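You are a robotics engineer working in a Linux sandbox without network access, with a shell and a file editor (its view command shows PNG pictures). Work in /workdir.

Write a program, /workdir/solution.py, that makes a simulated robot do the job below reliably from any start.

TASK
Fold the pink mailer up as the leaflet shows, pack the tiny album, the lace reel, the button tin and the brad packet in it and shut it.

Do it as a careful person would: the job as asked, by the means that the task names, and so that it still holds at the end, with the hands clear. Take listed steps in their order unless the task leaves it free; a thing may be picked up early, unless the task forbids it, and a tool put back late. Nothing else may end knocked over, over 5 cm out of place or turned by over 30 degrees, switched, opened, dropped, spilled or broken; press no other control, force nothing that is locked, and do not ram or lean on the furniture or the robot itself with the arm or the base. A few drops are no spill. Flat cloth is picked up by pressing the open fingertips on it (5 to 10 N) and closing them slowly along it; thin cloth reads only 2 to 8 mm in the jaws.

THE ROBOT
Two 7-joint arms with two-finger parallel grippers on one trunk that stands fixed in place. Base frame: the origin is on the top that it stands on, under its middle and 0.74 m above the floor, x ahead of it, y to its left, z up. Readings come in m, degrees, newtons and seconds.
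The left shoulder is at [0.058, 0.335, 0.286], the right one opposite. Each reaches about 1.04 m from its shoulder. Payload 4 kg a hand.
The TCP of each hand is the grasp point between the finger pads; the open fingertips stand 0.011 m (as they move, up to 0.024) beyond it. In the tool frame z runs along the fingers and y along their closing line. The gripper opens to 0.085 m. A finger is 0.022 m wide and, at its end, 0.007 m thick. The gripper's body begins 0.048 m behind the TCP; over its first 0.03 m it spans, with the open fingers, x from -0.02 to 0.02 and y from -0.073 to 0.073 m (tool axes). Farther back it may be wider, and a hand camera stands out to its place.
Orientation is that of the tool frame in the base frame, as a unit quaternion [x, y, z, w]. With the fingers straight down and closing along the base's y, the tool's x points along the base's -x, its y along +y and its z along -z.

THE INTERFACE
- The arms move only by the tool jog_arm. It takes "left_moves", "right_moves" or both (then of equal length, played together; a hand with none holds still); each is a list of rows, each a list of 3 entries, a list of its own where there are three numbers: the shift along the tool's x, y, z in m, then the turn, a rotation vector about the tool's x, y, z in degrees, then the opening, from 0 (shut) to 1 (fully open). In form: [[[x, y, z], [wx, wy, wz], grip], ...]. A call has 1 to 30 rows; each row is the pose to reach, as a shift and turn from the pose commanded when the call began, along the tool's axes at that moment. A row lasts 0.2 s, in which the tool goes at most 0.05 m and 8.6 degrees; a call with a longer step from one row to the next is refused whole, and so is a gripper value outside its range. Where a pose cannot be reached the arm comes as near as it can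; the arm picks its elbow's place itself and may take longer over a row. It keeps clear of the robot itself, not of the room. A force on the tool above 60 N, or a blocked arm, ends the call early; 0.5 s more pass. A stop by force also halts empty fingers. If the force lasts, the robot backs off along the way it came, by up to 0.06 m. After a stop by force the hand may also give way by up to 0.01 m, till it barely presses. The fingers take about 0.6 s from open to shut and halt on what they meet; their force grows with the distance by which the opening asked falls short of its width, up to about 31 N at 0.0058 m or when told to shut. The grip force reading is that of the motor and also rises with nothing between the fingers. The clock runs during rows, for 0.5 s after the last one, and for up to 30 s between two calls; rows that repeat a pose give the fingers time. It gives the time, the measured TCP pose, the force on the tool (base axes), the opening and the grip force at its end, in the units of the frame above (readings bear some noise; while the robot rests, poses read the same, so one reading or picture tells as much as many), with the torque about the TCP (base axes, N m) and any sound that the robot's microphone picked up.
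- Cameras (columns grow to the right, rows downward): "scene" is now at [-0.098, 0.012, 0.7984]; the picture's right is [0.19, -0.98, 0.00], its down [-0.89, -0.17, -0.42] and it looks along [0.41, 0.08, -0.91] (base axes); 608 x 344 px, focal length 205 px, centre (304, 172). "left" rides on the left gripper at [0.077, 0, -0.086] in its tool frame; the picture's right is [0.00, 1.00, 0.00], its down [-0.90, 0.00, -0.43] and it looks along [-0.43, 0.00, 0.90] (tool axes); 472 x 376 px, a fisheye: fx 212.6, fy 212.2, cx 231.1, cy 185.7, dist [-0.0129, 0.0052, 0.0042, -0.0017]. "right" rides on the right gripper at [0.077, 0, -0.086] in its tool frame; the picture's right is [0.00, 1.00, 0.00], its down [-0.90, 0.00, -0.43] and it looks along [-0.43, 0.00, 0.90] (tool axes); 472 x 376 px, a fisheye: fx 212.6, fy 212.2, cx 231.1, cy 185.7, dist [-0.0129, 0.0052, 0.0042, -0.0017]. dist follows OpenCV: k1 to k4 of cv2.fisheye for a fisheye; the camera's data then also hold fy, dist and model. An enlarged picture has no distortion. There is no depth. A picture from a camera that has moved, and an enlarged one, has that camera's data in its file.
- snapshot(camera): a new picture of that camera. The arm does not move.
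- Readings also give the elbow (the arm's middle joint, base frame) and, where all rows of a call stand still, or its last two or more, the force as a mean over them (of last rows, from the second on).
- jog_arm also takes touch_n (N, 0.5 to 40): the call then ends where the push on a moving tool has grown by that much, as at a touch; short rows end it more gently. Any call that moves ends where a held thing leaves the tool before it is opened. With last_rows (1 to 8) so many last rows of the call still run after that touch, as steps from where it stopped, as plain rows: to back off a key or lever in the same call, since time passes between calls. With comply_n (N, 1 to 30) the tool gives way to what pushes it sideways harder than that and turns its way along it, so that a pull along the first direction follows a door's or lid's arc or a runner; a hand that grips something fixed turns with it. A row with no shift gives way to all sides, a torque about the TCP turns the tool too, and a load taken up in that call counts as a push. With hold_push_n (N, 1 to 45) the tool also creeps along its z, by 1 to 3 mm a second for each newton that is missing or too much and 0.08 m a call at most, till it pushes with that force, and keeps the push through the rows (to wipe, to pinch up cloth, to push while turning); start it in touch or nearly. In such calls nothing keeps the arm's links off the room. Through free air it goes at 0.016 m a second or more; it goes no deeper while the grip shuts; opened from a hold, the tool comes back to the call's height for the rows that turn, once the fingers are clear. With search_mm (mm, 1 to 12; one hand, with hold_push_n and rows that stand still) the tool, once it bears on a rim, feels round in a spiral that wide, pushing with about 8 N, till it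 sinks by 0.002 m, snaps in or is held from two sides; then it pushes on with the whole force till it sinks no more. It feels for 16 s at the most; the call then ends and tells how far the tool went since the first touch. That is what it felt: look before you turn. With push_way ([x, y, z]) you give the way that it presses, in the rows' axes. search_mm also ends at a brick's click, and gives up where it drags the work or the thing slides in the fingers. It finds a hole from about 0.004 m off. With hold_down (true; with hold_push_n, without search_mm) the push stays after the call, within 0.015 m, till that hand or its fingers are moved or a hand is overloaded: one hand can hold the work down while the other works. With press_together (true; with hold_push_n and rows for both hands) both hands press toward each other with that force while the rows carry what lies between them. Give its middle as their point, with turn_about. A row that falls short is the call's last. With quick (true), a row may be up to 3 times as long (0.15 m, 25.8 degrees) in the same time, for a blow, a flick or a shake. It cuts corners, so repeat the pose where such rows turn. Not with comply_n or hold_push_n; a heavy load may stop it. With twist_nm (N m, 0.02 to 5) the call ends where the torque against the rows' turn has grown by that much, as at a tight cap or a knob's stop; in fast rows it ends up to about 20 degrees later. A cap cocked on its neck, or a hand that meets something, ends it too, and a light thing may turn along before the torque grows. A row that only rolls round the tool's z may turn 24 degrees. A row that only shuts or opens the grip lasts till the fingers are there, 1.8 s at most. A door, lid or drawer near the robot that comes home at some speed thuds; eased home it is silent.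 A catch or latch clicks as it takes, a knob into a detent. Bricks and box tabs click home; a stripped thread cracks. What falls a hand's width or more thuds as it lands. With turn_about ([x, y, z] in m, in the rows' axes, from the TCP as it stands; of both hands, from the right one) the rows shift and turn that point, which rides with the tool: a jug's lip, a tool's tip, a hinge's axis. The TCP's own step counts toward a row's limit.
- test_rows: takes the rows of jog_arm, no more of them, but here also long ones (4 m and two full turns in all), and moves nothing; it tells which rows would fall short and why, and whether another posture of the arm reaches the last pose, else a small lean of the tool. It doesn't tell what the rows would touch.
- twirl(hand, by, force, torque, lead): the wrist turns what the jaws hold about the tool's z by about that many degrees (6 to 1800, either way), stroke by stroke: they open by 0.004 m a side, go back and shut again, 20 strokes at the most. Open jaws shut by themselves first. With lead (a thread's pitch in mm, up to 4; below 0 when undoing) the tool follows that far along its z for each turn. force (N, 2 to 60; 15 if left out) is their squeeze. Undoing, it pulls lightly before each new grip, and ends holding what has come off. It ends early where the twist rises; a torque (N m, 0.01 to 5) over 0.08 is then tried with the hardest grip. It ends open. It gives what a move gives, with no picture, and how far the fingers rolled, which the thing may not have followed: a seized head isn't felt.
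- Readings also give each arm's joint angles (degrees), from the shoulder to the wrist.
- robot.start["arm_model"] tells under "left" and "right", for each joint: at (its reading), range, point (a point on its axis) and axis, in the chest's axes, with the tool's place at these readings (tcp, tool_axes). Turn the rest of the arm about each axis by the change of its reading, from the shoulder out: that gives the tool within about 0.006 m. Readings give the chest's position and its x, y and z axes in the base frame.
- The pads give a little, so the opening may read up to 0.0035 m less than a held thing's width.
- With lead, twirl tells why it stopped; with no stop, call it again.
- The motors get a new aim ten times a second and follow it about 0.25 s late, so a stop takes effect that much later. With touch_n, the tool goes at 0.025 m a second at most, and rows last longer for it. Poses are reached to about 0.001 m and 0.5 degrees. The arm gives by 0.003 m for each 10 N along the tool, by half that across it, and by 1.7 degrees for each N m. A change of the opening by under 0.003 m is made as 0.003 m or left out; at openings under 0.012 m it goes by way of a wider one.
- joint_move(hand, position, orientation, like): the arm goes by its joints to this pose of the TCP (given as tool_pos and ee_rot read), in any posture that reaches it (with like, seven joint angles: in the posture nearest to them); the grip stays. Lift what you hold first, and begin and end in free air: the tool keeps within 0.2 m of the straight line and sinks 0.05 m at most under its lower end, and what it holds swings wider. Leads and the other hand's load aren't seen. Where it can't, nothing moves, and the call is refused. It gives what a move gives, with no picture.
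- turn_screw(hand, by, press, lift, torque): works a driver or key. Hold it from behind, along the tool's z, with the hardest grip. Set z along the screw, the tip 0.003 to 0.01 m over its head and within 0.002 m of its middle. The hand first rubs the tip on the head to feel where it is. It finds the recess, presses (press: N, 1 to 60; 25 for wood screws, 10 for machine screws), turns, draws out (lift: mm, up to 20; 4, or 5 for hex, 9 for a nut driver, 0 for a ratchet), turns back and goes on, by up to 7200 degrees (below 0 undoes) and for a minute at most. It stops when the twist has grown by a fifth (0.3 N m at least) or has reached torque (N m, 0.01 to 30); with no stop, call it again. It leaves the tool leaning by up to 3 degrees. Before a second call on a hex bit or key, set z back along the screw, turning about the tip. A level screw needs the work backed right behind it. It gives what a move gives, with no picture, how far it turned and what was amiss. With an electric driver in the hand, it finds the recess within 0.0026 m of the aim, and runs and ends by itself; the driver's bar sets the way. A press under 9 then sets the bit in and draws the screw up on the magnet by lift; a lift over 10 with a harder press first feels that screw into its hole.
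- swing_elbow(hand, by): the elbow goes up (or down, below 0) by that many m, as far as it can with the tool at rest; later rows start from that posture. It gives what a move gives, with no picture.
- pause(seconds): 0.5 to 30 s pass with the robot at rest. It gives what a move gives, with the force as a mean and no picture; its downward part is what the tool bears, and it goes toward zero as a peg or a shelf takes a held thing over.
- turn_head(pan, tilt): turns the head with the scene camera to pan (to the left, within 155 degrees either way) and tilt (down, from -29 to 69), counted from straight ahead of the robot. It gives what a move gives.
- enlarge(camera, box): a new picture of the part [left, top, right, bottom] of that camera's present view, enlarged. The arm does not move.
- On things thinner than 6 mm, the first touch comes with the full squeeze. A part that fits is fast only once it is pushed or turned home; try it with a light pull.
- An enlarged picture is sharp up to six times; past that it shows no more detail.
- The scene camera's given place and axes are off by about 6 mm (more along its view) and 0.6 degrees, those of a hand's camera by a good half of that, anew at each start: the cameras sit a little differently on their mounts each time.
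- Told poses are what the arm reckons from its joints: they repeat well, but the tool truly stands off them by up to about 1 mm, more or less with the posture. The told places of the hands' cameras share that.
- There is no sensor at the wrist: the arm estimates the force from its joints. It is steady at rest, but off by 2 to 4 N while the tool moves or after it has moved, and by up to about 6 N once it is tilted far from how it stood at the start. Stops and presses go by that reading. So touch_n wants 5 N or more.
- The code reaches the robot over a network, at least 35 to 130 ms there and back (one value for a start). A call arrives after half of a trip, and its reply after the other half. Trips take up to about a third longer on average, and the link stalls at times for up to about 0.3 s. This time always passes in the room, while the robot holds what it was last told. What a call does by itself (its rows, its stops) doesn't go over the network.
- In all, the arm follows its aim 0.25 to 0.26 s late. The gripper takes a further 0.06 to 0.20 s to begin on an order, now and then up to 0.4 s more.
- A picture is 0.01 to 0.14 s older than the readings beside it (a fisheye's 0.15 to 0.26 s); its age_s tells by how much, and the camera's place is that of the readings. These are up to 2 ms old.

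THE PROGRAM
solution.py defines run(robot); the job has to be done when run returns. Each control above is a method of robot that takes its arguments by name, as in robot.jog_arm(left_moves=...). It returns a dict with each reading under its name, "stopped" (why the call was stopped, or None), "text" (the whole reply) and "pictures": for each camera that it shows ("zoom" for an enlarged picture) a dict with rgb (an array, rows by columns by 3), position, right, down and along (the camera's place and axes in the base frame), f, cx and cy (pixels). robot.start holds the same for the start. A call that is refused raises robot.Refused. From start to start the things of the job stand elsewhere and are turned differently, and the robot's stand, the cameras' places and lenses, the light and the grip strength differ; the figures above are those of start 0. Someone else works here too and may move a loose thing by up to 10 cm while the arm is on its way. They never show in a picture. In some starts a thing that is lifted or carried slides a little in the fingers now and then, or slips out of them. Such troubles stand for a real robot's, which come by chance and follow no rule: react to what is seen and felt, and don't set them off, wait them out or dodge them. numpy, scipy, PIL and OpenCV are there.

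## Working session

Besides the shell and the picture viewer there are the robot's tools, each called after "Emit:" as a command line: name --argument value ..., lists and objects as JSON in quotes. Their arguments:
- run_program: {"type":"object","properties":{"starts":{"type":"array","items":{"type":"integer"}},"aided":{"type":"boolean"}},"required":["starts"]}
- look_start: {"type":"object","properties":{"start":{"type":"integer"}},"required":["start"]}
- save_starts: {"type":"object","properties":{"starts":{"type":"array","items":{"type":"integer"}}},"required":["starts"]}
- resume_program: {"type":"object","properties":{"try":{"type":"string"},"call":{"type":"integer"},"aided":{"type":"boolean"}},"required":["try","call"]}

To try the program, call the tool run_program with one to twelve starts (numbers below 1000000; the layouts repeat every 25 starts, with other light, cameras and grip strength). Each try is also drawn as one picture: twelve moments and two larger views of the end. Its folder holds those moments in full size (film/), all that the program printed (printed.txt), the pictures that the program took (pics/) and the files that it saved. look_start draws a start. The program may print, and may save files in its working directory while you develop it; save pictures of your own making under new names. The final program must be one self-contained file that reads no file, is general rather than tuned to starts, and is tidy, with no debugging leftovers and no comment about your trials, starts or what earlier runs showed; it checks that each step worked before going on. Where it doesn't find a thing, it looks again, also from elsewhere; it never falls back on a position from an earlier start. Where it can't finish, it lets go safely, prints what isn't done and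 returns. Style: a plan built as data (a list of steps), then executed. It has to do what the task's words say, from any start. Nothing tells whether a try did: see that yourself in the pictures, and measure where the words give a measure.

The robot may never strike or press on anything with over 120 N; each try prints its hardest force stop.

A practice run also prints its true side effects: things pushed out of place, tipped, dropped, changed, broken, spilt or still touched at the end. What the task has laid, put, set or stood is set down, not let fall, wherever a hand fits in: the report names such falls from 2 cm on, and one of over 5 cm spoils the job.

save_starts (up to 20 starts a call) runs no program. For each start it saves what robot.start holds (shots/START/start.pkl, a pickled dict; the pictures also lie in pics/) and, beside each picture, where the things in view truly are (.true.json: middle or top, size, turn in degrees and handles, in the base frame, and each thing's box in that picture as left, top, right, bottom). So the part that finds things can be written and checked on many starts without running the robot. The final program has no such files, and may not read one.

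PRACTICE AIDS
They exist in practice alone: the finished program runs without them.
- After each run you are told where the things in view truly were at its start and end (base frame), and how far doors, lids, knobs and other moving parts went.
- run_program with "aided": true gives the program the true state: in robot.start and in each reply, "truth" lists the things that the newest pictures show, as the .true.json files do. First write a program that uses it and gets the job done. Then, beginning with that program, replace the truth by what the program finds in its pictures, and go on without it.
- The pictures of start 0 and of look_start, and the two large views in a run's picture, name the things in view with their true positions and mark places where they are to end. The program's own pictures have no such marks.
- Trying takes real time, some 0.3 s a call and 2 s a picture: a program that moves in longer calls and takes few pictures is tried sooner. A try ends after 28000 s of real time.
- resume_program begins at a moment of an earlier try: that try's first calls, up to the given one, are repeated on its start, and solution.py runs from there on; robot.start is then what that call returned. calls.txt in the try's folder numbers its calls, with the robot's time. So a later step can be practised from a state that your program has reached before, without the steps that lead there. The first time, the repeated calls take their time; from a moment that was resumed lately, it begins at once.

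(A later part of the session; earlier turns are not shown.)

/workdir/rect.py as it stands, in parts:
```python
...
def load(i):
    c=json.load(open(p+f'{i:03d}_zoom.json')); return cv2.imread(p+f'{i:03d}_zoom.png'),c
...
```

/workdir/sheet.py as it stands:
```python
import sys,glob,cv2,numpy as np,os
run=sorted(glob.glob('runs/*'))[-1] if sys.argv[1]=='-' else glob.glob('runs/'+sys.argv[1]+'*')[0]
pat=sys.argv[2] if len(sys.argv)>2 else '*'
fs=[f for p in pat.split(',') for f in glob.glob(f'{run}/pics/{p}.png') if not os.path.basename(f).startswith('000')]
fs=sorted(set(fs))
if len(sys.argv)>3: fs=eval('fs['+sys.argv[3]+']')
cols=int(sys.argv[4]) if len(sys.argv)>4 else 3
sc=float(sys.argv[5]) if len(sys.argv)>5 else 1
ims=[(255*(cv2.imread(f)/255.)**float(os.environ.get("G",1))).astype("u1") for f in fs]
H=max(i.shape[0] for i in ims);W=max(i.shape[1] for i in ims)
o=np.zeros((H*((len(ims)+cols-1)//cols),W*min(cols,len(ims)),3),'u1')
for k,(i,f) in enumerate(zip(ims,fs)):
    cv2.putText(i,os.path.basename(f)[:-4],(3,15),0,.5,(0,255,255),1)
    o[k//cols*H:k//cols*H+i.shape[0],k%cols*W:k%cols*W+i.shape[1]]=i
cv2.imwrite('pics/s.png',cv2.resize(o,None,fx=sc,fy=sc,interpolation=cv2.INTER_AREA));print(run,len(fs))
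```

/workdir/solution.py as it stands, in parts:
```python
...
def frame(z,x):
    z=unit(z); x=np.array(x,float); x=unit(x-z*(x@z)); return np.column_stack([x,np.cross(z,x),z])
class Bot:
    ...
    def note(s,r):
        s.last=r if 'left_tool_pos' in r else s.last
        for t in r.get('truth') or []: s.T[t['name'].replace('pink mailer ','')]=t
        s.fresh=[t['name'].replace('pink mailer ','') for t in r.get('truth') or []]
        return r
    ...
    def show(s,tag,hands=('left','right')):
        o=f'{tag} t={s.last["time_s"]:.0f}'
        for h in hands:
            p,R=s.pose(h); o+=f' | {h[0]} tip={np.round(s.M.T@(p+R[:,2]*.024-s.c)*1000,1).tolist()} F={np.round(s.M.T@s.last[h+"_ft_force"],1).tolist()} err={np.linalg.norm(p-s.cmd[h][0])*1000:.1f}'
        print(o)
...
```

```bash
cd /workdir; cat > dev/core.py <<'E'
import numpy as np
import cv2
from scipy.spatial.transform import Rotation

# Lengths are in mm and angles in degrees, except at the robot's interface.
X, Y, UP = np.eye(3)
HANDS = ("left", "right")
SHOULDER = {"left": np.array([60.0, 330, 286]), "right": np.array([60.0, -330, 286])}
FULL = 85.0


def vec(*parts):
    return np.array(parts, float)


def unit(v):
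    return np.asarray(v, float) / np.linalg.norm(v)


def sin(a):
    return np.sin(np.radians(a))


def cos(a):
    return np.cos(np.radians(a))


def wrap(a):
    return (a + 180) % 360 - 180


def turn(axis, angle):
    return Rotation.from_rotvec(unit(axis) * np.radians(angle)).as_matrix()


def span(a, b, step):
    """Values from a to b, both included, at most one step apart."""
    return np.linspace(a, b, int(np.ceil(abs(b - a) / step)) + 1)


class Pose:
    """A hand's TCP, its axes and the gap between its fingers."""

    def __init__(self, p, R, gap):
        self.p, self.R, self.gap = np.asarray(p, float), R, gap

    def shifted(self, d):
        return Pose(self.p + d, self.R, self.gap)

    def opened(self, gap):
        return Pose(self.p, self.R, gap)

    @property
    def tip(self):
        return self.p + self.R[:, 2] * finger_reach(self.gap)


def finger_reach(gap):
    """How far the fingertips stand beyond the TCP."""
    return 24.0 - 0.935 * (56.9 - np.sqrt(57.1 ** 2 - (gap / 2 - 4.9) ** 2))


def tool(point, camera, gap=0.0, lean=(0, 0, 0), pad=None):
    """The pose with the fingertips' middle at point, or the tip of the pad that lies toward `pad`.

    lean points where the hand's body leans to, and its length is the angle from upright.
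    """
    angle = np.linalg.norm(lean)
    tilt = turn(np.cross(UP, lean), angle) if angle > 1e-6 else np.eye(3)
    x = unit(camera)
    R = tilt @ np.column_stack([x, np.cross(-UP, x), -UP])
    p = np.asarray(point, float) - R[:, 2] * finger_reach(gap)
    if pad is not None:
        p -= R[:, 1] * np.sign(R[:, 1] @ pad) * gap / 2
    return Pose(p, R, gap)


def lean_and_heading(R):
    axis = np.cross(UP, -R[:, 2])
    angle = np.arctan2(np.linalg.norm(axis), -R[2, 2])
    tilt = axis * angle / max(np.linalg.norm(axis), 1e-9)
    x = Rotation.from_rotvec(-tilt).apply(R[:, 0])
    return tilt, np.degrees(np.arctan2(x[1], x[0]))


def blend(a, b, t, winding=0):
    """The pose part way from a to b; winding adds whole turns about the upright."""
    (ta, ha), (tb, hb) = lean_and_heading(a.R), lean_and_heading(b.R)
    h = ha + (wrap(hb - ha) + 360 * winding) * t
    upright = np.array([[cos(h), sin(h), 0], [sin(h), -cos(h), 0], [0, 0, -1]])
    return Pose(a.p + (b.p - a.p) * t, Rotation.from_rotvec(ta + (tb - ta) * t).as_matrix() @ upright, b.gap)


def posture(hand, pose, elbow=None):
    """Shoulder-to-wrist distance, wrist bend and wrist roll of an arm, by default with its elbow up."""
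    z = pose.R[:, 2]
    wrist = pose.p - 309.5 * z
    d = wrist - SHOULDER[hand]
    reach = np.linalg.norm(d)
    if elbow is None:
        along = np.clip((421 ** 2 - 314 ** 2 + reach ** 2) / (2 * reach), -420, 420)
        elbow = SHOULDER[hand] + d / reach * along + unit(UP - d * d[2] / reach ** 2) * np.sqrt(421 ** 2 - along ** 2)
    forearm = unit(wrist - elbow)
    bend = np.degrees(np.arccos(np.clip(forearm @ z, -1, 1)))
    return reach, bend, np.degrees(np.arctan2(forearm @ pose.R[:, 1], forearm @ pose.R[:, 0]))


class Hands:
    """Moves the two hands through poses given in the base frame."""

    def __init__(self, robot):
        self.robot = robot
        self.now = robot.start
        self.aim = {}
        for hand in HANDS:
            self.aim[hand] = self.measured(hand)

    def call(self, name, **args):
        reply = getattr(self.robot, name)(**args)
        if "left_tool_pos" in reply:
            self.now = reply
        return reply

    def measured(self, hand):
        return Pose(np.array(self.now[hand + "_tool_pos"]) * 1000,
                    Rotation.from_quat(self.now[hand + "_ee_rot"]).as_matrix(),
                    min(FULL, self.width(hand)))

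    def resync(self, hand):
        self.aim[hand] = self.measured(hand).opened(self.aim[hand].gap)

    def width(self, hand):
        return self.now[hand + "_width"] * 1000

    def force(self, hand):
        return np.array(self.now[hand + "_ft_force"])

    def play(self, rows, **options):
        """Runs one pose a row for each hand given; returns why it stopped, or None."""
        count = max(len(r) for r in rows.values())
        rows = {h: r + [r[-1]] * (count - len(r)) for h, r in rows.items()}
        for first in range(0, count, 30):
            moves = {}
            for hand, poses in rows.items():
                a = self.aim[hand]
                moves[hand + "_moves"] = [
                    [(a.R.T @ (q.p - a.p) / 1000).tolist(),
                     np.degrees(Rotation.from_matrix(a.R.T @ q.R).as_rotvec()).tolist(),
                     float(np.clip(q.gap / FULL, 0, 1))] for q in poses[first:first + 30]]
                self.aim[hand] = poses[first:first + 30][-1]
            reply = self.call("jog_arm", **moves, **options)
            short = [h for h in rows if any(k.startswith(h + " hand out of reach") for k in reply)]
            if short: print("   SHORT", [(k, reply[k]) for k in reply if "out of reach" in k])
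            if reply["stopped"]:
                if "touch_n" not in options: print("   STOP", reply["stopped"])
                for hand in rows:
                    self.resync(hand)
                return reply["stopped"]
        return None

    def rows(self, hand, path, step=48.0, start=None):
        rows, last = [], start or self.aim[hand]
        for pose in path:
            angle = np.degrees(Rotation.from_matrix(last.R.T @ pose.R).magnitude())
            n = max(1, int(np.ceil(max(np.linalg.norm(pose.p - last.p) / step, angle / 8.0) - 1e-6)))
            rows += [blend(last, pose, (i + 1) / n) for i in range(n)]
            last = pose
        return rows

    def go(self, hand, path, step=48.0, **options):
        return self.play({hand: self.rows(hand, path, step)}, **options)

    def route(self, hand, goal, height):
        """Waypoints up to a height, across with the wrist kept off its stops, and down to the goal."""
        start = self.aim[hand]
        a = start.shifted(UP * max(0, height - start.tip[2]))
        b = goal.shifted(UP * max(0, height - goal.tip[2]))
        roll = posture(hand, start, np.array(self.now[hand + "_elbow"]) * 1000)[2]
        for t in np.linspace(0, 1, 16):
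            roll += wrap(posture(hand, blend(a, b, t))[2] - roll)
        winding = int(np.sign(roll)) if abs(roll) > 180 else 0
        if winding:
            winding = -winding
        parts = 6 if winding else 2
        return [a] + [blend(a, b, (i + 1) / parts, winding) for i in range(parts)] + [goal]

    def travel(self, hand, goal, height):
        return self.go(hand, self.route(hand, goal, height))

    def wait(self, seconds):
        self.call("pause", seconds=seconds)

    def press(self, hand, force):
        """Bears down with a hand that is nearly in touch, and keeps doing so."""
        return self.play({hand: [self.aim[hand]] * 4}, hold_push_n=force, hold_down=True)

    def let_up(self, hand, by=30.0):
        self.go(hand, [self.aim[hand].shifted(UP * by)], step=15)
        self.resync(hand)


class Frame:
    """A place and heading on the table; calling it carries a pose or point into the base frame."""

    def __init__(self, x, y, yaw):
        self.c, self.yaw, self.R = vec(x, y, 0), yaw, turn(UP, yaw)

    def __call__(self, thing):
        if isinstance(thing, Pose):
            return Pose(self.c + self.R @ thing.p, self.R @ thing.R, thing.gap)
        if isinstance(thing, list):
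            return [self(t) for t in thing]
        return np.asarray(thing, float) @ self.R.T + self.c

    def local(self, point):
        return (np.asarray(point, float) - self.c) @ self.R
E
cat > dev/dbg.py <<'E'
class Dbg:
    def __init__(s,robot,gaps=None):
        s.h=Hands(robot); s.T={}; s.scene=None
        for k,g in (gaps or {}).items(): s.h.aim[k].gap=g
        for k in HANDS:
            if s.h.aim[k].gap<2: s.h.aim[k].gap=0
    def note(s,r):
        s.fresh=[]
        for t in r.get('truth') or []:
            n=t['name'].replace('pink mailer ',''); s.T[n]=t; s.fresh.append(n)
        return r
    def snap(s,cam='scene'):
        r=s.note(s.h.call('snapshot',camera=cam))
        if cam=='scene': s.scene=r['pictures']['scene']
        return r
    def fit(s):
        V={'front wall':(0,-66.5),'back wall':(0,66.4),'right outer wall':(108.4,0),'left outer wall':(-108.4,0)}
        A=[(0,0)];B=[s.T['pink mailer']['centre'][:2]]
        for n in s.fresh:
            if n in V: A.append(V[n]);B.append(s.T[n]['pivot'][:2])
        A=np.array(A);B=np.array(B)*1000;a=A-A.mean(0);c=B-B.mean(0)
        th=np.degrees(np.arctan2((a[:,0]*c[:,1]-a[:,1]*c[:,0]).sum(),(a*c).sum())) if len(A)>3 else s.T['pink mailer']['yaw']
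        s.F=Frame(*(B.mean(0)-turn(UP,th)[:2,:2]@A.mean(0)),th); return s.F
    def see(s):
        s.snap(); return s.fit()
    def zoom(s,P=(0,0,30),half=60):
        if s.scene is None: s.see()
        c=s.scene; d=s.F(P)/1000-c['position']; z=d@c['along']
        u=c['cx']+c['f']*(d@c['right'])/z; v=c['cy']+c['f']*(d@c['down'])/z
        return s.note(s.h.call('enlarge',camera='scene',box=[int(u-half),int(v-half*.56),int(u+half),int(v+half*.56)]))
    def A(s,tag,P=(0,0,30),half=70):
        s.zoom(P,half); m=s.T['pink mailer']
        o=f"{tag} t={s.h.now['time_s']:.0f} {np.round(np.array(m['centre'])*1000).astype(int).tolist()} {m['yaw']} {m['tilt']} "+' '.join(''.join(w[0] for w in n.split())+'=%.0f'%s.T[n]['now'] for n in sorted(s.fresh) if 'now' in s.T[n] and abs(s.T[n]['now'])>1.4)
        for h in HANDS: o+=f" |{h[0]} F={np.round(s.F.R.T@s.h.force(h)).astype(int).tolist()}"
        if 'heard' in str(s.h.now.keys()): o+=' HEARD'
        print(o)
    def J(s):
        for h in HANDS: print('  ',h,np.round(s.h.now[h+'_joint angles']).astype(int).tolist(),np.round(posture(h,s.h.measured(h),np.array(s.h.now[h+'_elbow'])*1000)).tolist(),np.round(posture(h,s.h.measured(h))).tolist())
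_call=Hands.call
def _c(self,name,**a):
    r=_call(self,name,**a)
    for k in r:
        if 'sound' in k or 'heard' in k or 'micro' in k: print('   SOUND',k,r[k])
    return r
Hands.call=_c
E
cat > dev/e2.py <<'E'
def arc(hinge,out,a,r): return np.asarray(hinge,float)+out*r*cos(a)+UP*r*sin(a)
def run(robot):
    d=Dbg(robot); h=d.h; F=d.see(); d.J()
    for k in HANDS: r=h.call('swing_elbow',hand=k,by=0.2); h.resync(k)
    d.J(); print(r['text'][:300])
    out=-Y; hinge=vec(-25,-66.5,0); cam=-X
    hook=lambda a,r,z=0: F(tool(arc(hinge,out,a,r)+UP*z,cam,85,out*(8-a/3),out))
    h.play({'left':h.rows('left',h.route('left',F(tool((25,45,6),-Y,0,Y*12)),150)),'right':h.rows('right',h.route('right',F(tool((-150,-150,100),cam,85)),150))}); d.J()
E
cat dev/core.py dev/dbg.py dev/e2.py > solution.py; python3 - <<'E'
exec(open('/workdir/dev/core.py').read())
import pickle
for s in (0,13,18):
    st=pickle.load(open(f'/workdir/shots/{s}/start.pkl','rb'))
    class R: start=st
    h=Hands(R)
    for k in HANDS:
        m=h.measured(k); e=np.array(st[k+'_elbow'])*1000
        print(k,st[k+'_joint angles'],np.round(posture(k,m,e)),np.round(posture(k,m)), np.round(posture(k,Pose(m.p,turn(UP,10)@m.R,0),e)))
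E
```

```text
left [-27.1, 20.6, -42.2, 99.5, 15.0, 65.7, 160.5] [ 477.   66. -159.] [ 477.   64. -176.] [ 477.   66. -149.]
right [10.9, 24.5, -30.3, 84.3, 12.5, 74.5, 137.8] [546.  75. 136.] [546.  73. 149.] [546.  75. 146.]
left [-39.8, 26.4, -69.7, 86.9, 24.8, 83.9, 149.4] [ 532.   84. -148.] [ 532.   79. -174.] [ 532.   84. -138.]
right [40.9, 17.0, -3.1, 82.2, 1.0, 80.8, 135.8] [558.  81. 135.] [558.  81. 137.] [558.  81. 145.]
left [27.6, 39.4, -13.1, 49.9, 8.2, 91.3, 142.4] [ 667.   91. -141.] [ 667.   91. -147.] [ 667.   91. -131.]
right [-31.9, 28.2, -47.2, 91.3, 21.7, 70.0, 160.7] [514.  70. 160.] [ 514.   66. -179.] [514.  70. 170.]
```

```bash
cd /workdir; cat > dev/e2.py <<'E'
def arc(hinge,out,a,r): return np.asarray(hinge,float)+out*r*cos(a)+UP*r*sin(a)
def front(d):
    h=d.h; F=d.see()
    for k in HANDS: r=h.call('swing_elbow',hand=k,by=0.2); h.resync(k)
    d.J()
    out=-Y; hinge=vec(-25,-66.5,0); cam=-X
    hook=lambda a,r,z=0: F(tool(arc(hinge,out,a,r)+UP*z,cam,85,out*(8-a/3),out))
    h.travel('right',hook(0,75,60),200)
    h.travel('left',F(tool((0,45,6),Y,0,Y*10)),200); d.J()
    h.press('left',35); F=d.see(); d.A('held')
    h.go('right',[hook(0,71,5),hook(0,70,-.3)],step=20)
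    h.go('right',[hook(0,53,-.3)]*2+[hook(a,53) for a in span(5,65,5)],step=5); d.A('hooked')
    push=lambda a,r,g=25: F(tool(arc(hinge,out,a,r),cam,g,out*25,out))
    h.go('right',[hook(65,80),push(40,100),push(8,80)]+[push(a,54) for a in span(10,165,10)],step=20); d.A('over')
    h.go('right',[push(a,56) for a in span(165,75,15)]+[push(75,90)]); d.A('free')
    h.let_up('left')
def run(robot):
    d=Dbg(robot); front(d)
E
cat dev/core.py dev/dbg.py dev/e2.py > solution.py
```

```text
(no output)
```

Emit:
run_program --starts '[13]' --aided true

```text
start 13: the program ran to its end; ended at 32 s after 17 calls; force stops 0; side effects: none; picture: runs/028_start13/film.png
truly, at the start (base frame, m): pink mailer middle [0.298, -0.162, 0.002], turned 100.0 degrees; tiny album middle [0.271, 0.174, 0.014], turned 132.0 degrees; pink mailer inside top [0.294, -0.163, 0.003], turned 100.0 degrees; lace reel middle [0.218, 0.24, 0.014], turned 129.0 degrees; button tin middle [0.349, 0.236, 0.014], turned 121.0 degrees; brad packet middle [0.298, 0.3, 0.013], turned 125.0 degrees; pink mailer right front ear middle [0.37, -0.012, 0.002], turned to -0.0 degrees (shut 90.0, open 0.0); pink mailer right outer wall middle [0.273, -0.024, 0.002], turned to 0.0 degrees (shut 90.0, open 0.0); pink mailer front wall middle [0.395, -0.144, 0.002], turned to 0.0 degrees (shut 90.0, open 0.0); pink mailer right wall top middle [0.266, 0.012, 0.002], turned to 0.0 degrees (shut 90.0, open 0.0); pink mailer right inner wall middle [0.26, 0.046, 0.002], turned to 0.0 degrees (shut 90.0, open 0.0); wooden goods platter middle [0.285, 0.236, 0.005], turned 129.0 degrees; pink mailer right back ear middle [0.178, -0.047, 0.002], turned to 0.0 degrees (shut 90.0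, open 0.0); pink mailer back wall middle [0.201, -0.18, 0.002], turned to -0.0 degrees (shut 90.0, open 0.0); pink mailer left front ear middle [0.419, -0.277, 0.002], turned to -0.0 degrees (shut 90.0, open 0.0); pink mailer left outer wall middle [0.324, -0.301, 0.002], turned to 0.0 degrees (shut 90.0, open 0.0)
truly, at the end (base frame, m): pink mailer middle [0.287, -0.164, 0.002], turned 100.0 degrees; tiny album middle [0.271, 0.174, 0.014], turned 132.0 degrees; pink mailer inside top [0.283, -0.165, 0.003], turned 100.0 degrees; lace reel middle [0.218, 0.24, 0.014], turned 129.0 degrees; button tin middle [0.349, 0.236, 0.014], turned 121.0 degrees; brad packet middle [0.298, 0.3, 0.013], turned 125.0 degrees; pink mailer front wall middle [0.384, -0.147, 0.002], turned to -0.0 degrees (shut 90.0, open 0.0); pink mailer left front ear middle [0.407, -0.279, 0.002], turned to 0.0 degrees (shut 90.0, open 0.0); pink mailer left outer wall middle [0.312, -0.303, 0.002], turned to -0.0 degrees (shut 90.0, open 0.0); pink mailer right front ear middle [0.359, -0.014, 0.002], turned to 0.0 degrees (shut 90.0, open 0.0); pink mailer left wall top middle [0.318, -0.338, 0.002], turned to -0.0 degrees (shut 90.0, open 0.0); pink mailer right outer wall middle [0.261, -0.025, 0.002], turned to -0.0 degrees (shut 90.0, open 0.0); pink mailer back wall middle [0.189, -0.182, 0.002], turned to 0.0 degrees (shut 90.0, open 0.0); pink mailer left inner wall middle [0.324, -0.373, 0.002], turned to -0.0 degrees (shut 90.0, open 0.0); pink mailer right wall top middle [0.255, 0.01, 0.002], turned to -0.0 degrees (shut 90.0, open 0.0); pink mailer left back ear middle [0.215, -0.314, 0.002], turned to 0.0 degrees (shut 90.0, open 0.0)
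truly, parts that move: pink mailer right front ear turns from 90 (shut) to 0 (open) degrees: -0 at the start, -0 to -0 on the way, 0 at the end; pink mailer right outer wall turns from 90 (shut) to 0 (open) degrees: 0 at the start, 0 to 0 on the way, -0 at the end; pink mailer front wall turns from 90 (shut) to 0 (open) degrees: 0 at the start, 0 to 0 on the way, -0 at the end; pink mailer right wall top turns from 90 (shut) to 0 (open) degrees: 0 at the start, 0 to 0 on the way, -0 at the end; pink mailer right inner wall turns from 90 (shut) to 0 (open) degrees: 0 at the start, 0 to 0 on the way, -0 at the end; pink mailer right back ear turns from 90 (shut) to 0 (open) degrees: 0 at the start, 0 to 0 on the way, 0 at the end; pink mailer back wall turns from 90 (shut) to 0 (open) degrees: -0 at the start, -0 to -0 on the way, 0 at the end; pink mailer left front ear turns from 90 (shut) to 0 (open) degrees: -0 at the start, -0 to -0 on the way, 0 at the end
   left [-22, 16, -36, 87, 10, 79, 164] [532.0, 80.0, -163.0] [532.0, 79.0, -174.0]
   right [41, 17, -3, 82, 1, 81, 136] [558.0, 81.0, 135.0] [558.0, 81.0, 137.0]
   SHORT [('left hand out of reach, approached as far as the arm can', 'row 9 (row 9: the arm would meet the other arm; short by 0.012 m and 0.0 degrees)')]
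   left [26, 22, -42, 94, 22, 68, 99] [501.0, 69.0, -98.0] [501.0, 65.0, -114.0]
   right [52, 39, 42, 111, -33, 52, -71] [432.0, 51.0, -72.0] [432.0, 44.0, -101.0]
held t=16 [298, -162, 2] 100.0 0  |l F=[-1, 2, 2] |r F=[0, -1, 0]
hooked t=22 [287, -164, 2] 100.0 0  |l F=[0, 2, 2] |r F=[0, -2, -2]
over t=28 [287, -164, 2] 100.0 0  |l F=[0, 2, 2] |r F=[1, -2, 0]
free t=30 [287, -164, 2] 100.0 0  |l F=[0, 2, 1] |r F=[0, -1, 0]
```

```bash
cd /workdir; head -8 runs/028*/calls.txt; python3 - <<'E'
s=open('dev/core.py').read()
s=s.replace('''        return self.go(hand, self.route(hand, goal, height))
''','''        path = self.route(hand, goal, height)
        self.go(hand, path[:-1])
        self.raise_elbow(hand)
        return self.go(hand, path[-1:])

    def raise_elbow(self, hand):
        """Turning the wrist lets the elbow drift sideways, toward the other arm; this puts it back on top."""
        sag = top_elbow(hand, self.aim[hand])[2] - self.now[hand + "_elbow"][2] * 1000
        if sag > 6:
            self.call("swing_elbow", hand=hand, by=0.3)
''')
s=s.replace('''def posture(hand, pose, elbow=None):
    """Shoulder-to-wrist distance, wrist bend and wrist roll of an arm, by default with its elbow up."""
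    z = pose.R[:, 2]
    wrist = pose.p - 309.5 * z
    d = wrist - SHOULDER[hand]
    reach = np.linalg.norm(d)
    if elbow is None:
        along = np.clip((421 ** 2 - 314 ** 2 + reach ** 2) / (2 * reach), -420, 420)
        elbow = SHOULDER[hand] + d / reach * along + unit(UP - d * d[2] / reach ** 2) * np.sqrt(421 ** 2 - along ** 2)
    forearm = unit(wrist - elbow)
    bend = np.degrees(np.arccos(np.clip(forearm @ z, -1, 1)))
    return reach, bend, np.degrees(np.arctan2(forearm @ pose.R[:, 1], forearm @ pose.R[:, 0]))
''','''def top_elbow(hand, pose):
    d = pose.wrist - SHOULDER[hand]
    reach = np.linalg.norm(d)
    along = np.clip((421 ** 2 - 314 ** 2 + reach ** 2) / (2 * reach), -420, 420)
    return SHOULDER[hand] + d / reach * along + unit(UP - d * d[2] / reach ** 2) * np.sqrt(421 ** 2 - along ** 2)


def posture(hand, pose, elbow=None):
    """Shoulder-to-wrist distance, wrist bend and wrist roll of an arm, by default with its elbow on top."""
    x, y, z = unit(pose.wrist - (top_elbow(hand, pose) if elbow is None else elbow)) @ pose.R
    return np.linalg.norm(pose.wrist - SHOULDER[hand]), np.degrees(np.arccos(z)), np.degrees(np.arctan2(y, x))
''')
s=s.replace('''    @property
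    def tip(self):''','''    @property
    def wrist(self):
        return self.p - self.R[:, 2] * 309.5

    @property
    def tip(self):''')
open('dev/core.py','w').write(s)
s=open('dev/e2.py').read()
s=s.replace("    for k in HANDS: r=h.call('swing_elbow',hand=k,by=0.2); h.resync(k)\n    d.J()\n","")
open('dev/e2.py','w').write(s)
E
cat dev/core.py dev/dbg.py dev/e2.py > solution.py
```

```text
1 0.1 s snapshot
2 2.0 s swing_elbow
3 2.9 s swing_elbow
4 9.5 s jog_arm
5 12.0 s jog_arm
6 14.4 s jog_arm
7 15.8 s jog_arm
8 15.9 s snapshot
```

Emit:
run_program --starts '[13]' --aided true

```text
start 13: the program ran to its end; ended at 33 s after 18 calls; force stops 0; side effects: none; picture: runs/029_start13/film.png
truly, at the start (base frame, m): pink mailer middle [0.298, -0.162, 0.002], turned 100.0 degrees; tiny album middle [0.271, 0.174, 0.014], turned 132.0 degrees; pink mailer inside top [0.294, -0.163, 0.003], turned 100.0 degrees; lace reel middle [0.218, 0.24, 0.014], turned 129.0 degrees; button tin middle [0.349, 0.236, 0.014], turned 121.0 degrees; brad packet middle [0.298, 0.3, 0.013], turned 125.0 degrees; pink mailer right front ear middle [0.37, -0.012, 0.002], turned to -0.0 degrees (shut 90.0, open 0.0); pink mailer right outer wall middle [0.273, -0.024, 0.002], turned to 0.0 degrees (shut 90.0, open 0.0); pink mailer front wall middle [0.395, -0.144, 0.002], turned to 0.0 degrees (shut 90.0, open 0.0); pink mailer right wall top middle [0.266, 0.012, 0.002], turned to 0.0 degrees (shut 90.0, open 0.0); pink mailer right inner wall middle [0.26, 0.046, 0.002], turned to 0.0 degrees (shut 90.0, open 0.0); wooden goods platter middle [0.285, 0.236, 0.005], turned 129.0 degrees; pink mailer right back ear middle [0.178, -0.047, 0.002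], turned to 0.0 degrees (shut 90.0, open 0.0); pink mailer back wall middle [0.201, -0.18, 0.002], turned to -0.0 degrees (shut 90.0, open 0.0); pink mailer left front ear middle [0.419, -0.277, 0.002], turned to -0.0 degrees (shut 90.0, open 0.0); pink mailer left outer wall middle [0.324, -0.301, 0.002], turned to 0.0 degrees (shut 90.0, open 0.0)
truly, at the end (base frame, m): pink mailer middle [0.296, -0.164, 0.002], turned 99.0 degrees; tiny album middle [0.271, 0.174, 0.014], turned 132.0 degrees; pink mailer inside top [0.292, -0.165, 0.003], turned 99.0 degrees; lace reel middle [0.218, 0.24, 0.014], turned 129.0 degrees; button tin middle [0.349, 0.236, 0.014], turned 121.0 degrees; brad packet middle [0.298, 0.3, 0.013], turned 125.0 degrees; pink mailer right outer wall middle [0.274, -0.025, 0.002], turned to 0.0 degrees (shut 90.0, open 0.0); pink mailer right wall top middle [0.269, 0.01, 0.002], turned to -0.0 degrees (shut 90.0, open 0.0); pink mailer right front ear middle [0.372, -0.016, 0.002], turned to 0.0 degrees (shut 90.0, open 0.0); pink mailer front wall middle [0.394, -0.149, 0.002], turned to 0.2 degrees (shut 90.0, open 0.0); pink mailer right back ear middle [0.179, -0.046, 0.002], turned to 0.0 degrees (shut 90.0, open 0.0); pink mailer right inner wall middle [0.263, 0.045, 0.002], turned to -0.0 degrees (shut 90.0, open 0.0); pink mailer back wall middle [0.198, -0.18, 0.002], turned to 0.0 degrees (shut 90.0, open 0.0); pink mailer left front ear middle [0.413, -0.282, 0.002], turned to -0.0 degrees (shut 90.0, open 0.0); pink mailer left outer wall middle [0.318, -0.304, 0.002], turned to 0.0 degrees (shut 90.0, open 0.0); pink mailer left wall top middle [0.323, -0.339, 0.002], turned to -0.0 degrees (shut 90.0, open 0.0)
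truly, parts that move: pink mailer right front ear turns from 90 (shut) to 0 (open) degrees: -0 at the start, -0 to -0 on the way, 0 at the end; pink mailer right outer wall turns from 90 (shut) to 0 (open) degrees: 0 at the start, 0 to 0 on the way, 0 at the end; pink mailer front wall turns from 90 (shut) to 0 (open) degrees: 0 at the start, 0 to 0.2 on the way, 0.2 at the end; pink mailer right wall top turns from 90 (shut) to 0 (open) degrees: 0 at the start, 0 to 0 on the way, -0 at the end; pink mailer right inner wall turns from 90 (shut) to 0 (open) degrees: 0 at the start, 0 to 0 on the way, -0 at the end; pink mailer right back ear turns from 90 (shut) to 0 (open) degrees: 0 at the start, 0 to 0 on the way, 0 at the end; pink mailer back wall turns from 90 (shut) to 0 (open) degrees: -0 at the start, -0 to -0 on the way, 0 at the end; pink mailer left front ear turns from 90 (shut) to 0 (open) degrees: -0 at the start, -0 to -0 on the way, -0 at the end
   SHORT [('left hand out of reach, approached as far as the arm can', 'row 11 (row 11: the arm would meet the other arm; short by 0.02 m and 1.0 degrees)')]
   left [40, 48, -41, 103, 52, 50, 62] [460.0, 51.0, -61.0] [460.0, 35.0, -95.0]
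   right [35, 34, 17, 110, -15, 46, -89] [430.0, 45.0, -90.0] [430.0, 44.0, -101.0]
held t=17 [298, -162, 2] 100.0 0  |l F=[1, 1, 5] |r F=[1, -1, 0]
hooked t=23 [295, -164, 2] 99.0 0  |l F=[8, 5, 34] |r F=[1, -1, -1]
over t=30 [295, -165, 2] 99.0 0  |l F=[8, 5, 34] |r F=[1, -1, 0]
free t=32 [296, -165, 2] 99.0 0  |l F=[8, 5, 34] |r F=[1, -2, -1]
```

```bash
cd /workdir; cat runs/029*/calls.txt | head -12; ls runs/029*/film; python3 - <<'E'
import cv2,glob,numpy as np
fs=sorted(glob.glob('runs/029*/film/*'))
a=cv2.imread(fs[5]); z=sorted(glob.glob('runs/029*/pics/*zoom.png')); b=[cv2.imread(f) for f in z[:2]]
print(a.shape)
r=np.vstack(b); a=cv2.resize(a,(int(a.shape[1]*r.shape[0]/a.shape[0]),r.shape[0]))
cv2.imwrite('pics/s.png',np.hstack([a,r]))
E
```

```text
1 0.1 s snapshot
2 6.7 s jog_arm
3 8.6 s jog_arm
4 10.4 s swing_elbow
5 11.6 s jog_arm
6 14.4 s jog_arm
7 16.0 s jog_arm
8 17.4 s jog_arm
9 17.4 s snapshot
10 17.5 s enlarge
11 18.9 s jog_arm
12 23.1 s jog_arm
00_0s.png
01_0s.png
02_0s.png
03_7s.png
04_14s.png
05_14s.png
06_17s.png
07_17s.png
08_23s.png
09_30s.png
10_30s.png
11_33s.png
(400, 640, 3)
```

View /workdir/pics/s.png

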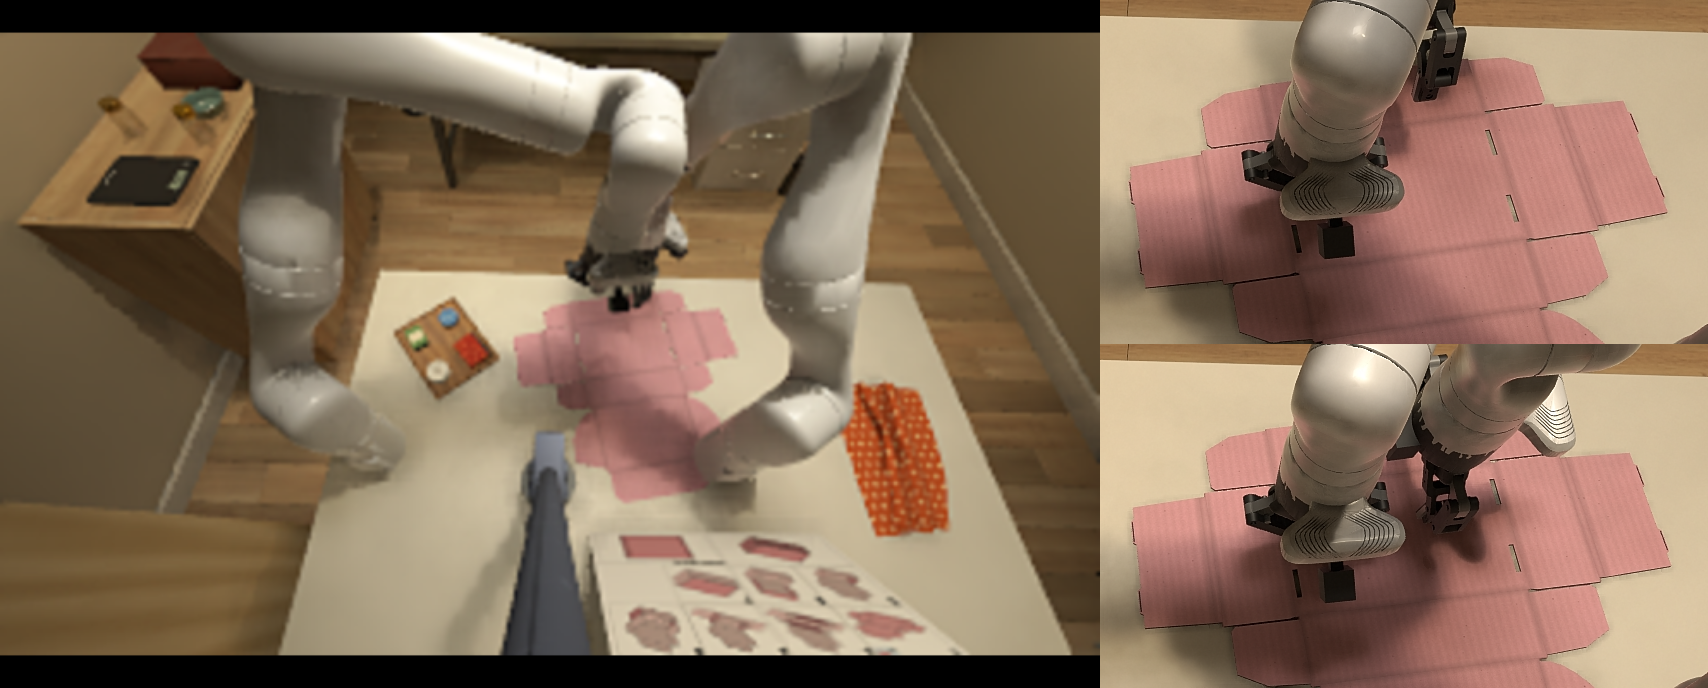

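```bash
cd /workdir; python3 - <<'E'
s=open('dev/e2.py').read()
s=s.replace("""    h.travel('right',hook(0,75,60),200)
    h.travel('left',F(tool((0,45,6),Y,0,Y*10)),200); d.J()
""","""    h.travel('right',hook(0,75,20),100)
    h.travel('left',F(tool((0,45,4),Y,0,Y*10)),50); d.J()
""")
open('dev/e2.py','w').write(s)
E
cat dev/core.py dev/dbg.py dev/e2.py > solution.py
```

```text
(no output)
```

Emit:
run_program --starts '[13]' --aided true

```text
start 13: the program ran to its end; ended at 35 s after 19 calls; force stops 0; side effects: none; picture: runs/030_start13/film.png
truly, at the start (base frame, m): pink mailer middle [0.298, -0.162, 0.002], turned 100.0 degrees; tiny album middle [0.271, 0.174, 0.014], turned 132.0 degrees; pink mailer inside top [0.294, -0.163, 0.003], turned 100.0 degrees; lace reel middle [0.218, 0.24, 0.014], turned 129.0 degrees; button tin middle [0.349, 0.236, 0.014], turned 121.0 degrees; brad packet middle [0.298, 0.3, 0.013], turned 125.0 degrees; pink mailer right front ear middle [0.37, -0.012, 0.002], turned to -0.0 degrees (shut 90.0, open 0.0); pink mailer right outer wall middle [0.273, -0.024, 0.002], turned to 0.0 degrees (shut 90.0, open 0.0); pink mailer front wall middle [0.395, -0.144, 0.002], turned to 0.0 degrees (shut 90.0, open 0.0); pink mailer right wall top middle [0.266, 0.012, 0.002], turned to 0.0 degrees (shut 90.0, open 0.0); pink mailer right inner wall middle [0.26, 0.046, 0.002], turned to 0.0 degrees (shut 90.0, open 0.0); wooden goods platter middle [0.285, 0.236, 0.005], turned 129.0 degrees; pink mailer right back ear middle [0.178, -0.047, 0.002], turned to 0.0 degrees (shut 90.0, open 0.0); pink mailer back wall middle [0.201, -0.18, 0.002], turned to -0.0 degrees (shut 90.0, open 0.0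); pink mailer left front ear middle [0.419, -0.277, 0.002], turned to -0.0 degrees (shut 90.0, open 0.0); pink mailer left outer wall middle [0.324, -0.301, 0.002], turned to 0.0 degrees (shut 90.0, open 0.0)
truly, at the end (base frame, m): pink mailer middle [0.299, -0.164, 0.002], turned 100.0 degrees; tiny album middle [0.271, 0.174, 0.014], turned 132.0 degrees; pink mailer inside top [0.295, -0.165, 0.003], turned 100.0 degrees; lace reel middle [0.218, 0.24, 0.014], turned 129.0 degrees; button tin middle [0.349, 0.236, 0.014], turned 121.0 degrees; brad packet middle [0.298, 0.3, 0.013], turned 125.0 degrees; pink mailer back wall middle [0.201, -0.182, 0.002], turned to 0.0 degrees (shut 90.0, open 0.0); pink mailer front wall middle [0.373, -0.151, 0.033], turned to 74.6 degrees (shut 90.0, open 0.0); pink mailer left front ear middle [0.402, -0.282, 0.03], turned to -10.5 degrees (shut 90.0, open 0.0); pink mailer right back ear middle [0.179, -0.049, 0.002], turned to 0.0 degrees (shut 90.0, open 0.0); pink mailer right outer wall middle [0.274, -0.026, 0.002], turned to 0.0 degrees (shut 90.0, open 0.0); pink mailer left back ear middle [0.227, -0.315, 0.002], turned to 0.0 degrees (shut 90.0, open 0.0); pink mailer left outer wall middle [0.324, -0.303, 0.002], turned to 0.0 degrees (shut 90.0, open 0.0); pink mailer lid middle [0.106, -0.199, 0.002], turned to -0.0 degrees (shut 90.0, open 0.0); pink mailer right front ear middle [0.354, -0.018, 0.03], turned to -10.5 degrees (shut 90.0, open 0.0); pink mailer right wall top middle [0.267, 0.01, 0.002], turned to -0.0 degrees (shut 90.0, open 0.0)
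truly, parts that move: pink mailer right front ear turns from 90 (shut) to 0 (open) degrees: -0 at the start, -22 to -0 on the way, -10.5 at the end; pink mailer right outer wall turns from 90 (shut) to 0 (open) degrees: 0 at the start, 0 to 0.1 on the way, 0 at the end; pink mailer front wall turns from 90 (shut) to 0 (open) degrees: 0 at the start, 0 to 145.7 on the way, 74.6 at the end; pink mailer right wall top turns from 90 (shut) to 0 (open) degrees: 0 at the start, 0 to 0 on the way, -0 at the end; pink mailer right inner wall turns from 90 (shut) to 0 (open) degrees: 0 at the start, 0 to 0 on the way, 0 at the end; pink mailer right back ear turns from 90 (shut) to 0 (open) degrees: 0 at the start, 0 to 0 on the way, 0 at the end; pink mailer back wall turns from 90 (shut) to 0 (open) degrees: -0 at the start, -0 to -0 on the way, 0 at the end; pink mailer left front ear turns from 90 (shut) to 0 (open) degrees: -0 at the start, -22 to -0 on the way, -10.5 at the end
   left [72, 49, -4, 89, 19, 43, 81] [531.0, 44.0, -79.0] [531.0, 43.0, -84.0]
   right [40, 40, 23, 112, -25, 41, -79] [423.0, 41.0, -82.0] [423.0, 38.0, -101.0]
held t=19 [298, -163, 2] 100.0 0  |l F=[10, 6, 35] |r F=[1, -2, 0]
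   SHORT [('right hand out of reach, approached as far as the arm can', 'row 18 (row 18: the arm would meet the other arm; short by 0.003 m and 1.0 degrees)')]
hooked t=25 [297, -165, 2] 100.0 0 fw=15 |l F=[10, 11, 32] |r F=[0, -24, 6]
over t=31 [297, -167, 2] 100.0 0 fw=146 lfe=-22 rfe=-22 |l F=[4, 8, 33] |r F=[0, -21, 12]
free t=34 [297, -167, 2] 100.0 0 fw=75 lfe=-10 rfe=-10 |l F=[4, 8, 33] |r F=[1, -2, -1]
```

```bash
cd /workdir; python3 sheet.py 030 '*zoom*' : 2 1.3
```

```text
runs/030_start13 4
```

View /workdir/pics/s.png

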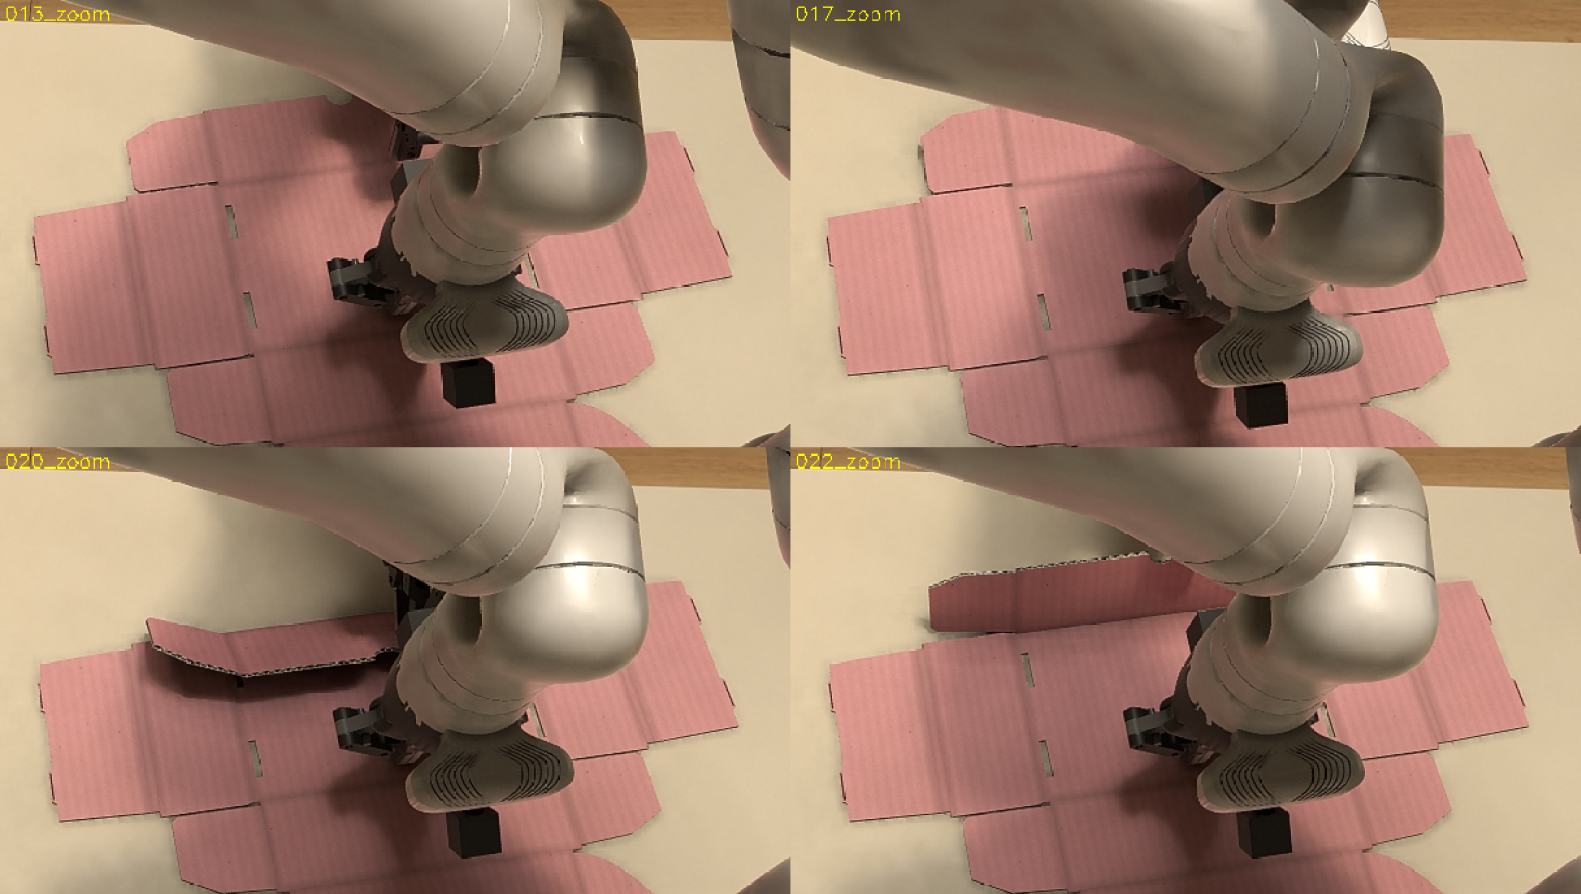

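```bash
cd /workdir; cat > dev/e3.py <<'E'
def run(robot):
    d=Dbg(robot); h=d.h; d.see()
    h.travel('left',tool((330,60,300),Y,0,-Y*0),300)
    # right hand lies level, seen from the head
    def shot():
        r=h.call('snapshot',camera='scene'); c=r['pictures']['scene']; p=(h.aim['right'].p-h.aim['right'].R[:,2]*110)/1000-c['position']; z=p@c['along']
        u=c['cx']+c['f']*(p@c['right'])/z; v=c['cy']+c['f']*(p@c['down'])/z
        r=h.call('enlarge',camera='scene',box=[int(u-90),int(v-51),int(u+90),int(v+51)]); print(r['right_tool_pos'],r['right_ee_rot'],r['right_width'])
    h.travel('left',tool((400,400,300),X,0),300)
    for cam,g in ((X,0),(X,85)):
        h.travel('right',tool((380,80,200),cam,g,-Y*85),200); h.go('right',[h.aim['right']]*4); shot()
    a=h.aim['right']; b=Pose(a.p,turn(a.R[:,2],90)@a.R,30); c=Pose(a.p,turn(a.R[:,2],-90)@a.R,30)
    h.go('right',[min(b,c,key=lambda q:abs(posture('right',q)[2]))]*3); shot()
E
cat dev/core.py dev/dbg.py dev/e3.py > solution.py
```

```text
(no output)
```

Emit:
run_program --starts '[13]' --aided true

```text
start 13: the program crashed; ended at 22 s after 11 calls; force stops 0; side effects: none; picture: runs/031_start13/film.png
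truly, at the start (base frame, m): pink mailer middle [0.298, -0.162, 0.002], turned 100.0 degrees; tiny album middle [0.271, 0.174, 0.014], turned 132.0 degrees; pink mailer inside top [0.294, -0.163, 0.003], turned 100.0 degrees; lace reel middle [0.218, 0.24, 0.014], turned 129.0 degrees; button tin middle [0.349, 0.236, 0.014], turned 121.0 degrees; brad packet middle [0.298, 0.3, 0.013], turned 125.0 degrees; pink mailer right front ear middle [0.37, -0.012, 0.002], turned to -0.0 degrees (shut 90.0, open 0.0); pink mailer right outer wall middle [0.273, -0.024, 0.002], turned to 0.0 degrees (shut 90.0, open 0.0); pink mailer front wall middle [0.395, -0.144, 0.002], turned to 0.0 degrees (shut 90.0, open 0.0); pink mailer right wall top middle [0.266, 0.012, 0.002], turned to 0.0 degrees (shut 90.0, open 0.0); pink mailer right inner wall middle [0.26, 0.046, 0.002], turned to 0.0 degrees (shut 90.0, open 0.0); wooden goods platter middle [0.285, 0.236, 0.005], turned 129.0 degrees; pink mailer right back ear middle [0.178, -0.047, 0.002], turned to 0.0 degrees (shut 90.0, open 0.0); pink mailer back wall middle [0.201, -0.18, 0.002], turned to -0.0 degrees (shut 90.0, open 0.0); pink mailer left front ear middle [0.419, -0.277, 0.002], turned to -0.0 degrees (shut 90.0, open 0.0); pink mailer left outer wall middle [0.324, -0.301, 0.002], turned to 0.0 degrees (shut 90.0, open 0.0)
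truly, at the end (base frame, m): pink mailer middle [0.298, -0.162, 0.002], turned 100.0 degrees; tiny album middle [0.271, 0.174, 0.014], turned 132.0 degrees; pink mailer inside top [0.294, -0.163, 0.003], turned 100.0 degrees; lace reel middle [0.218, 0.24, 0.014], turned 129.0 degrees; button tin middle [0.349, 0.236, 0.014], turned 121.0 degrees; brad packet middle [0.298, 0.3, 0.013], turned 125.0 degrees; pink mailer right front ear middle [0.37, -0.012, 0.002], turned to -0.0 degrees (shut 90.0, open 0.0); pink mailer right inner wall middle [0.26, 0.046, 0.002], turned to 0.0 degrees (shut 90.0, open 0.0); pink mailer right wall top middle [0.266, 0.012, 0.002], turned to 0.0 degrees (shut 90.0, open 0.0); pink mailer right outer wall middle [0.273, -0.024, 0.002], turned to 0.0 degrees (shut 90.0, open 0.0); pink mailer front wall middle [0.395, -0.144, 0.002], turned to 0.0 degrees (shut 90.0, open 0.0); wooden goods platter middle [0.285, 0.236, 0.005], turned 129.0 degrees; pink mailer right back ear middle [0.178, -0.047, 0.002], turned to 0.0 degrees (shut 90.0, open 0.0); pink mailer back wall middle [0.201, -0.18, 0.002], turned to -0.0 degrees (shut 90.0, open 0.0); pink mailer right lid wing middle [0.082, -0.079, 0.002], turned to 0.0 degrees (shut 90.0, open 0.0); pink mailer left front ear middle [0.419, -0.277, 0.002], turned to -0.0 degrees (shut 90.0, open 0.0)
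truly, parts that move: pink mailer right front ear turns from 90 (shut) to 0 (open) degrees: -0 at the start, -0 to -0 on the way, -0 at the end; pink mailer right outer wall turns from 90 (shut) to 0 (open) degrees: 0 at the start, 0 to 0 on the way, 0 at the end; pink mailer front wall turns from 90 (shut) to 0 (open) degrees: 0 at the start, 0 to 0 on the way, 0 at the end; pink mailer right wall top turns from 90 (shut) to 0 (open) degrees: 0 at the start, 0 to 0 on the way, 0 at the end; pink mailer right inner wall turns from 90 (shut) to 0 (open) degrees: 0 at the start, 0 to 0 on the way, 0 at the end; pink mailer right back ear turns from 90 (shut) to 0 (open) degrees: 0 at the start, 0 to 0 on the way, 0 at the end; pink mailer back wall turns from 90 (shut) to 0 (open) degrees: -0 at the start, -0 to -0 on the way, -0 at the end; pink mailer left front ear turns from 90 (shut) to 0 (open) degrees: -0 at the start, -0 to -0 on the way, -0 at the end
Traceback (most recent call last):
  File "solution.py", line 284, in run
    h.travel('right',tool((380,80,200),cam,g,-Y*85),200); h.go('right',[h.aim['right']]*4); shot()
                                                                                            ~~~~^^
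  File "solution.py", line 281, in shot
    r=h.call('enlarge',camera='scene',box=[int(u-90),int(v-51),int(u+90),int(v+51)]); print(r['right_tool_pos'],r['right_ee_rot'],r['right_width'])
                                                                                            ~^^^^^^^^^^^^^^^^^^
KeyError: 'right_tool_pos'
```

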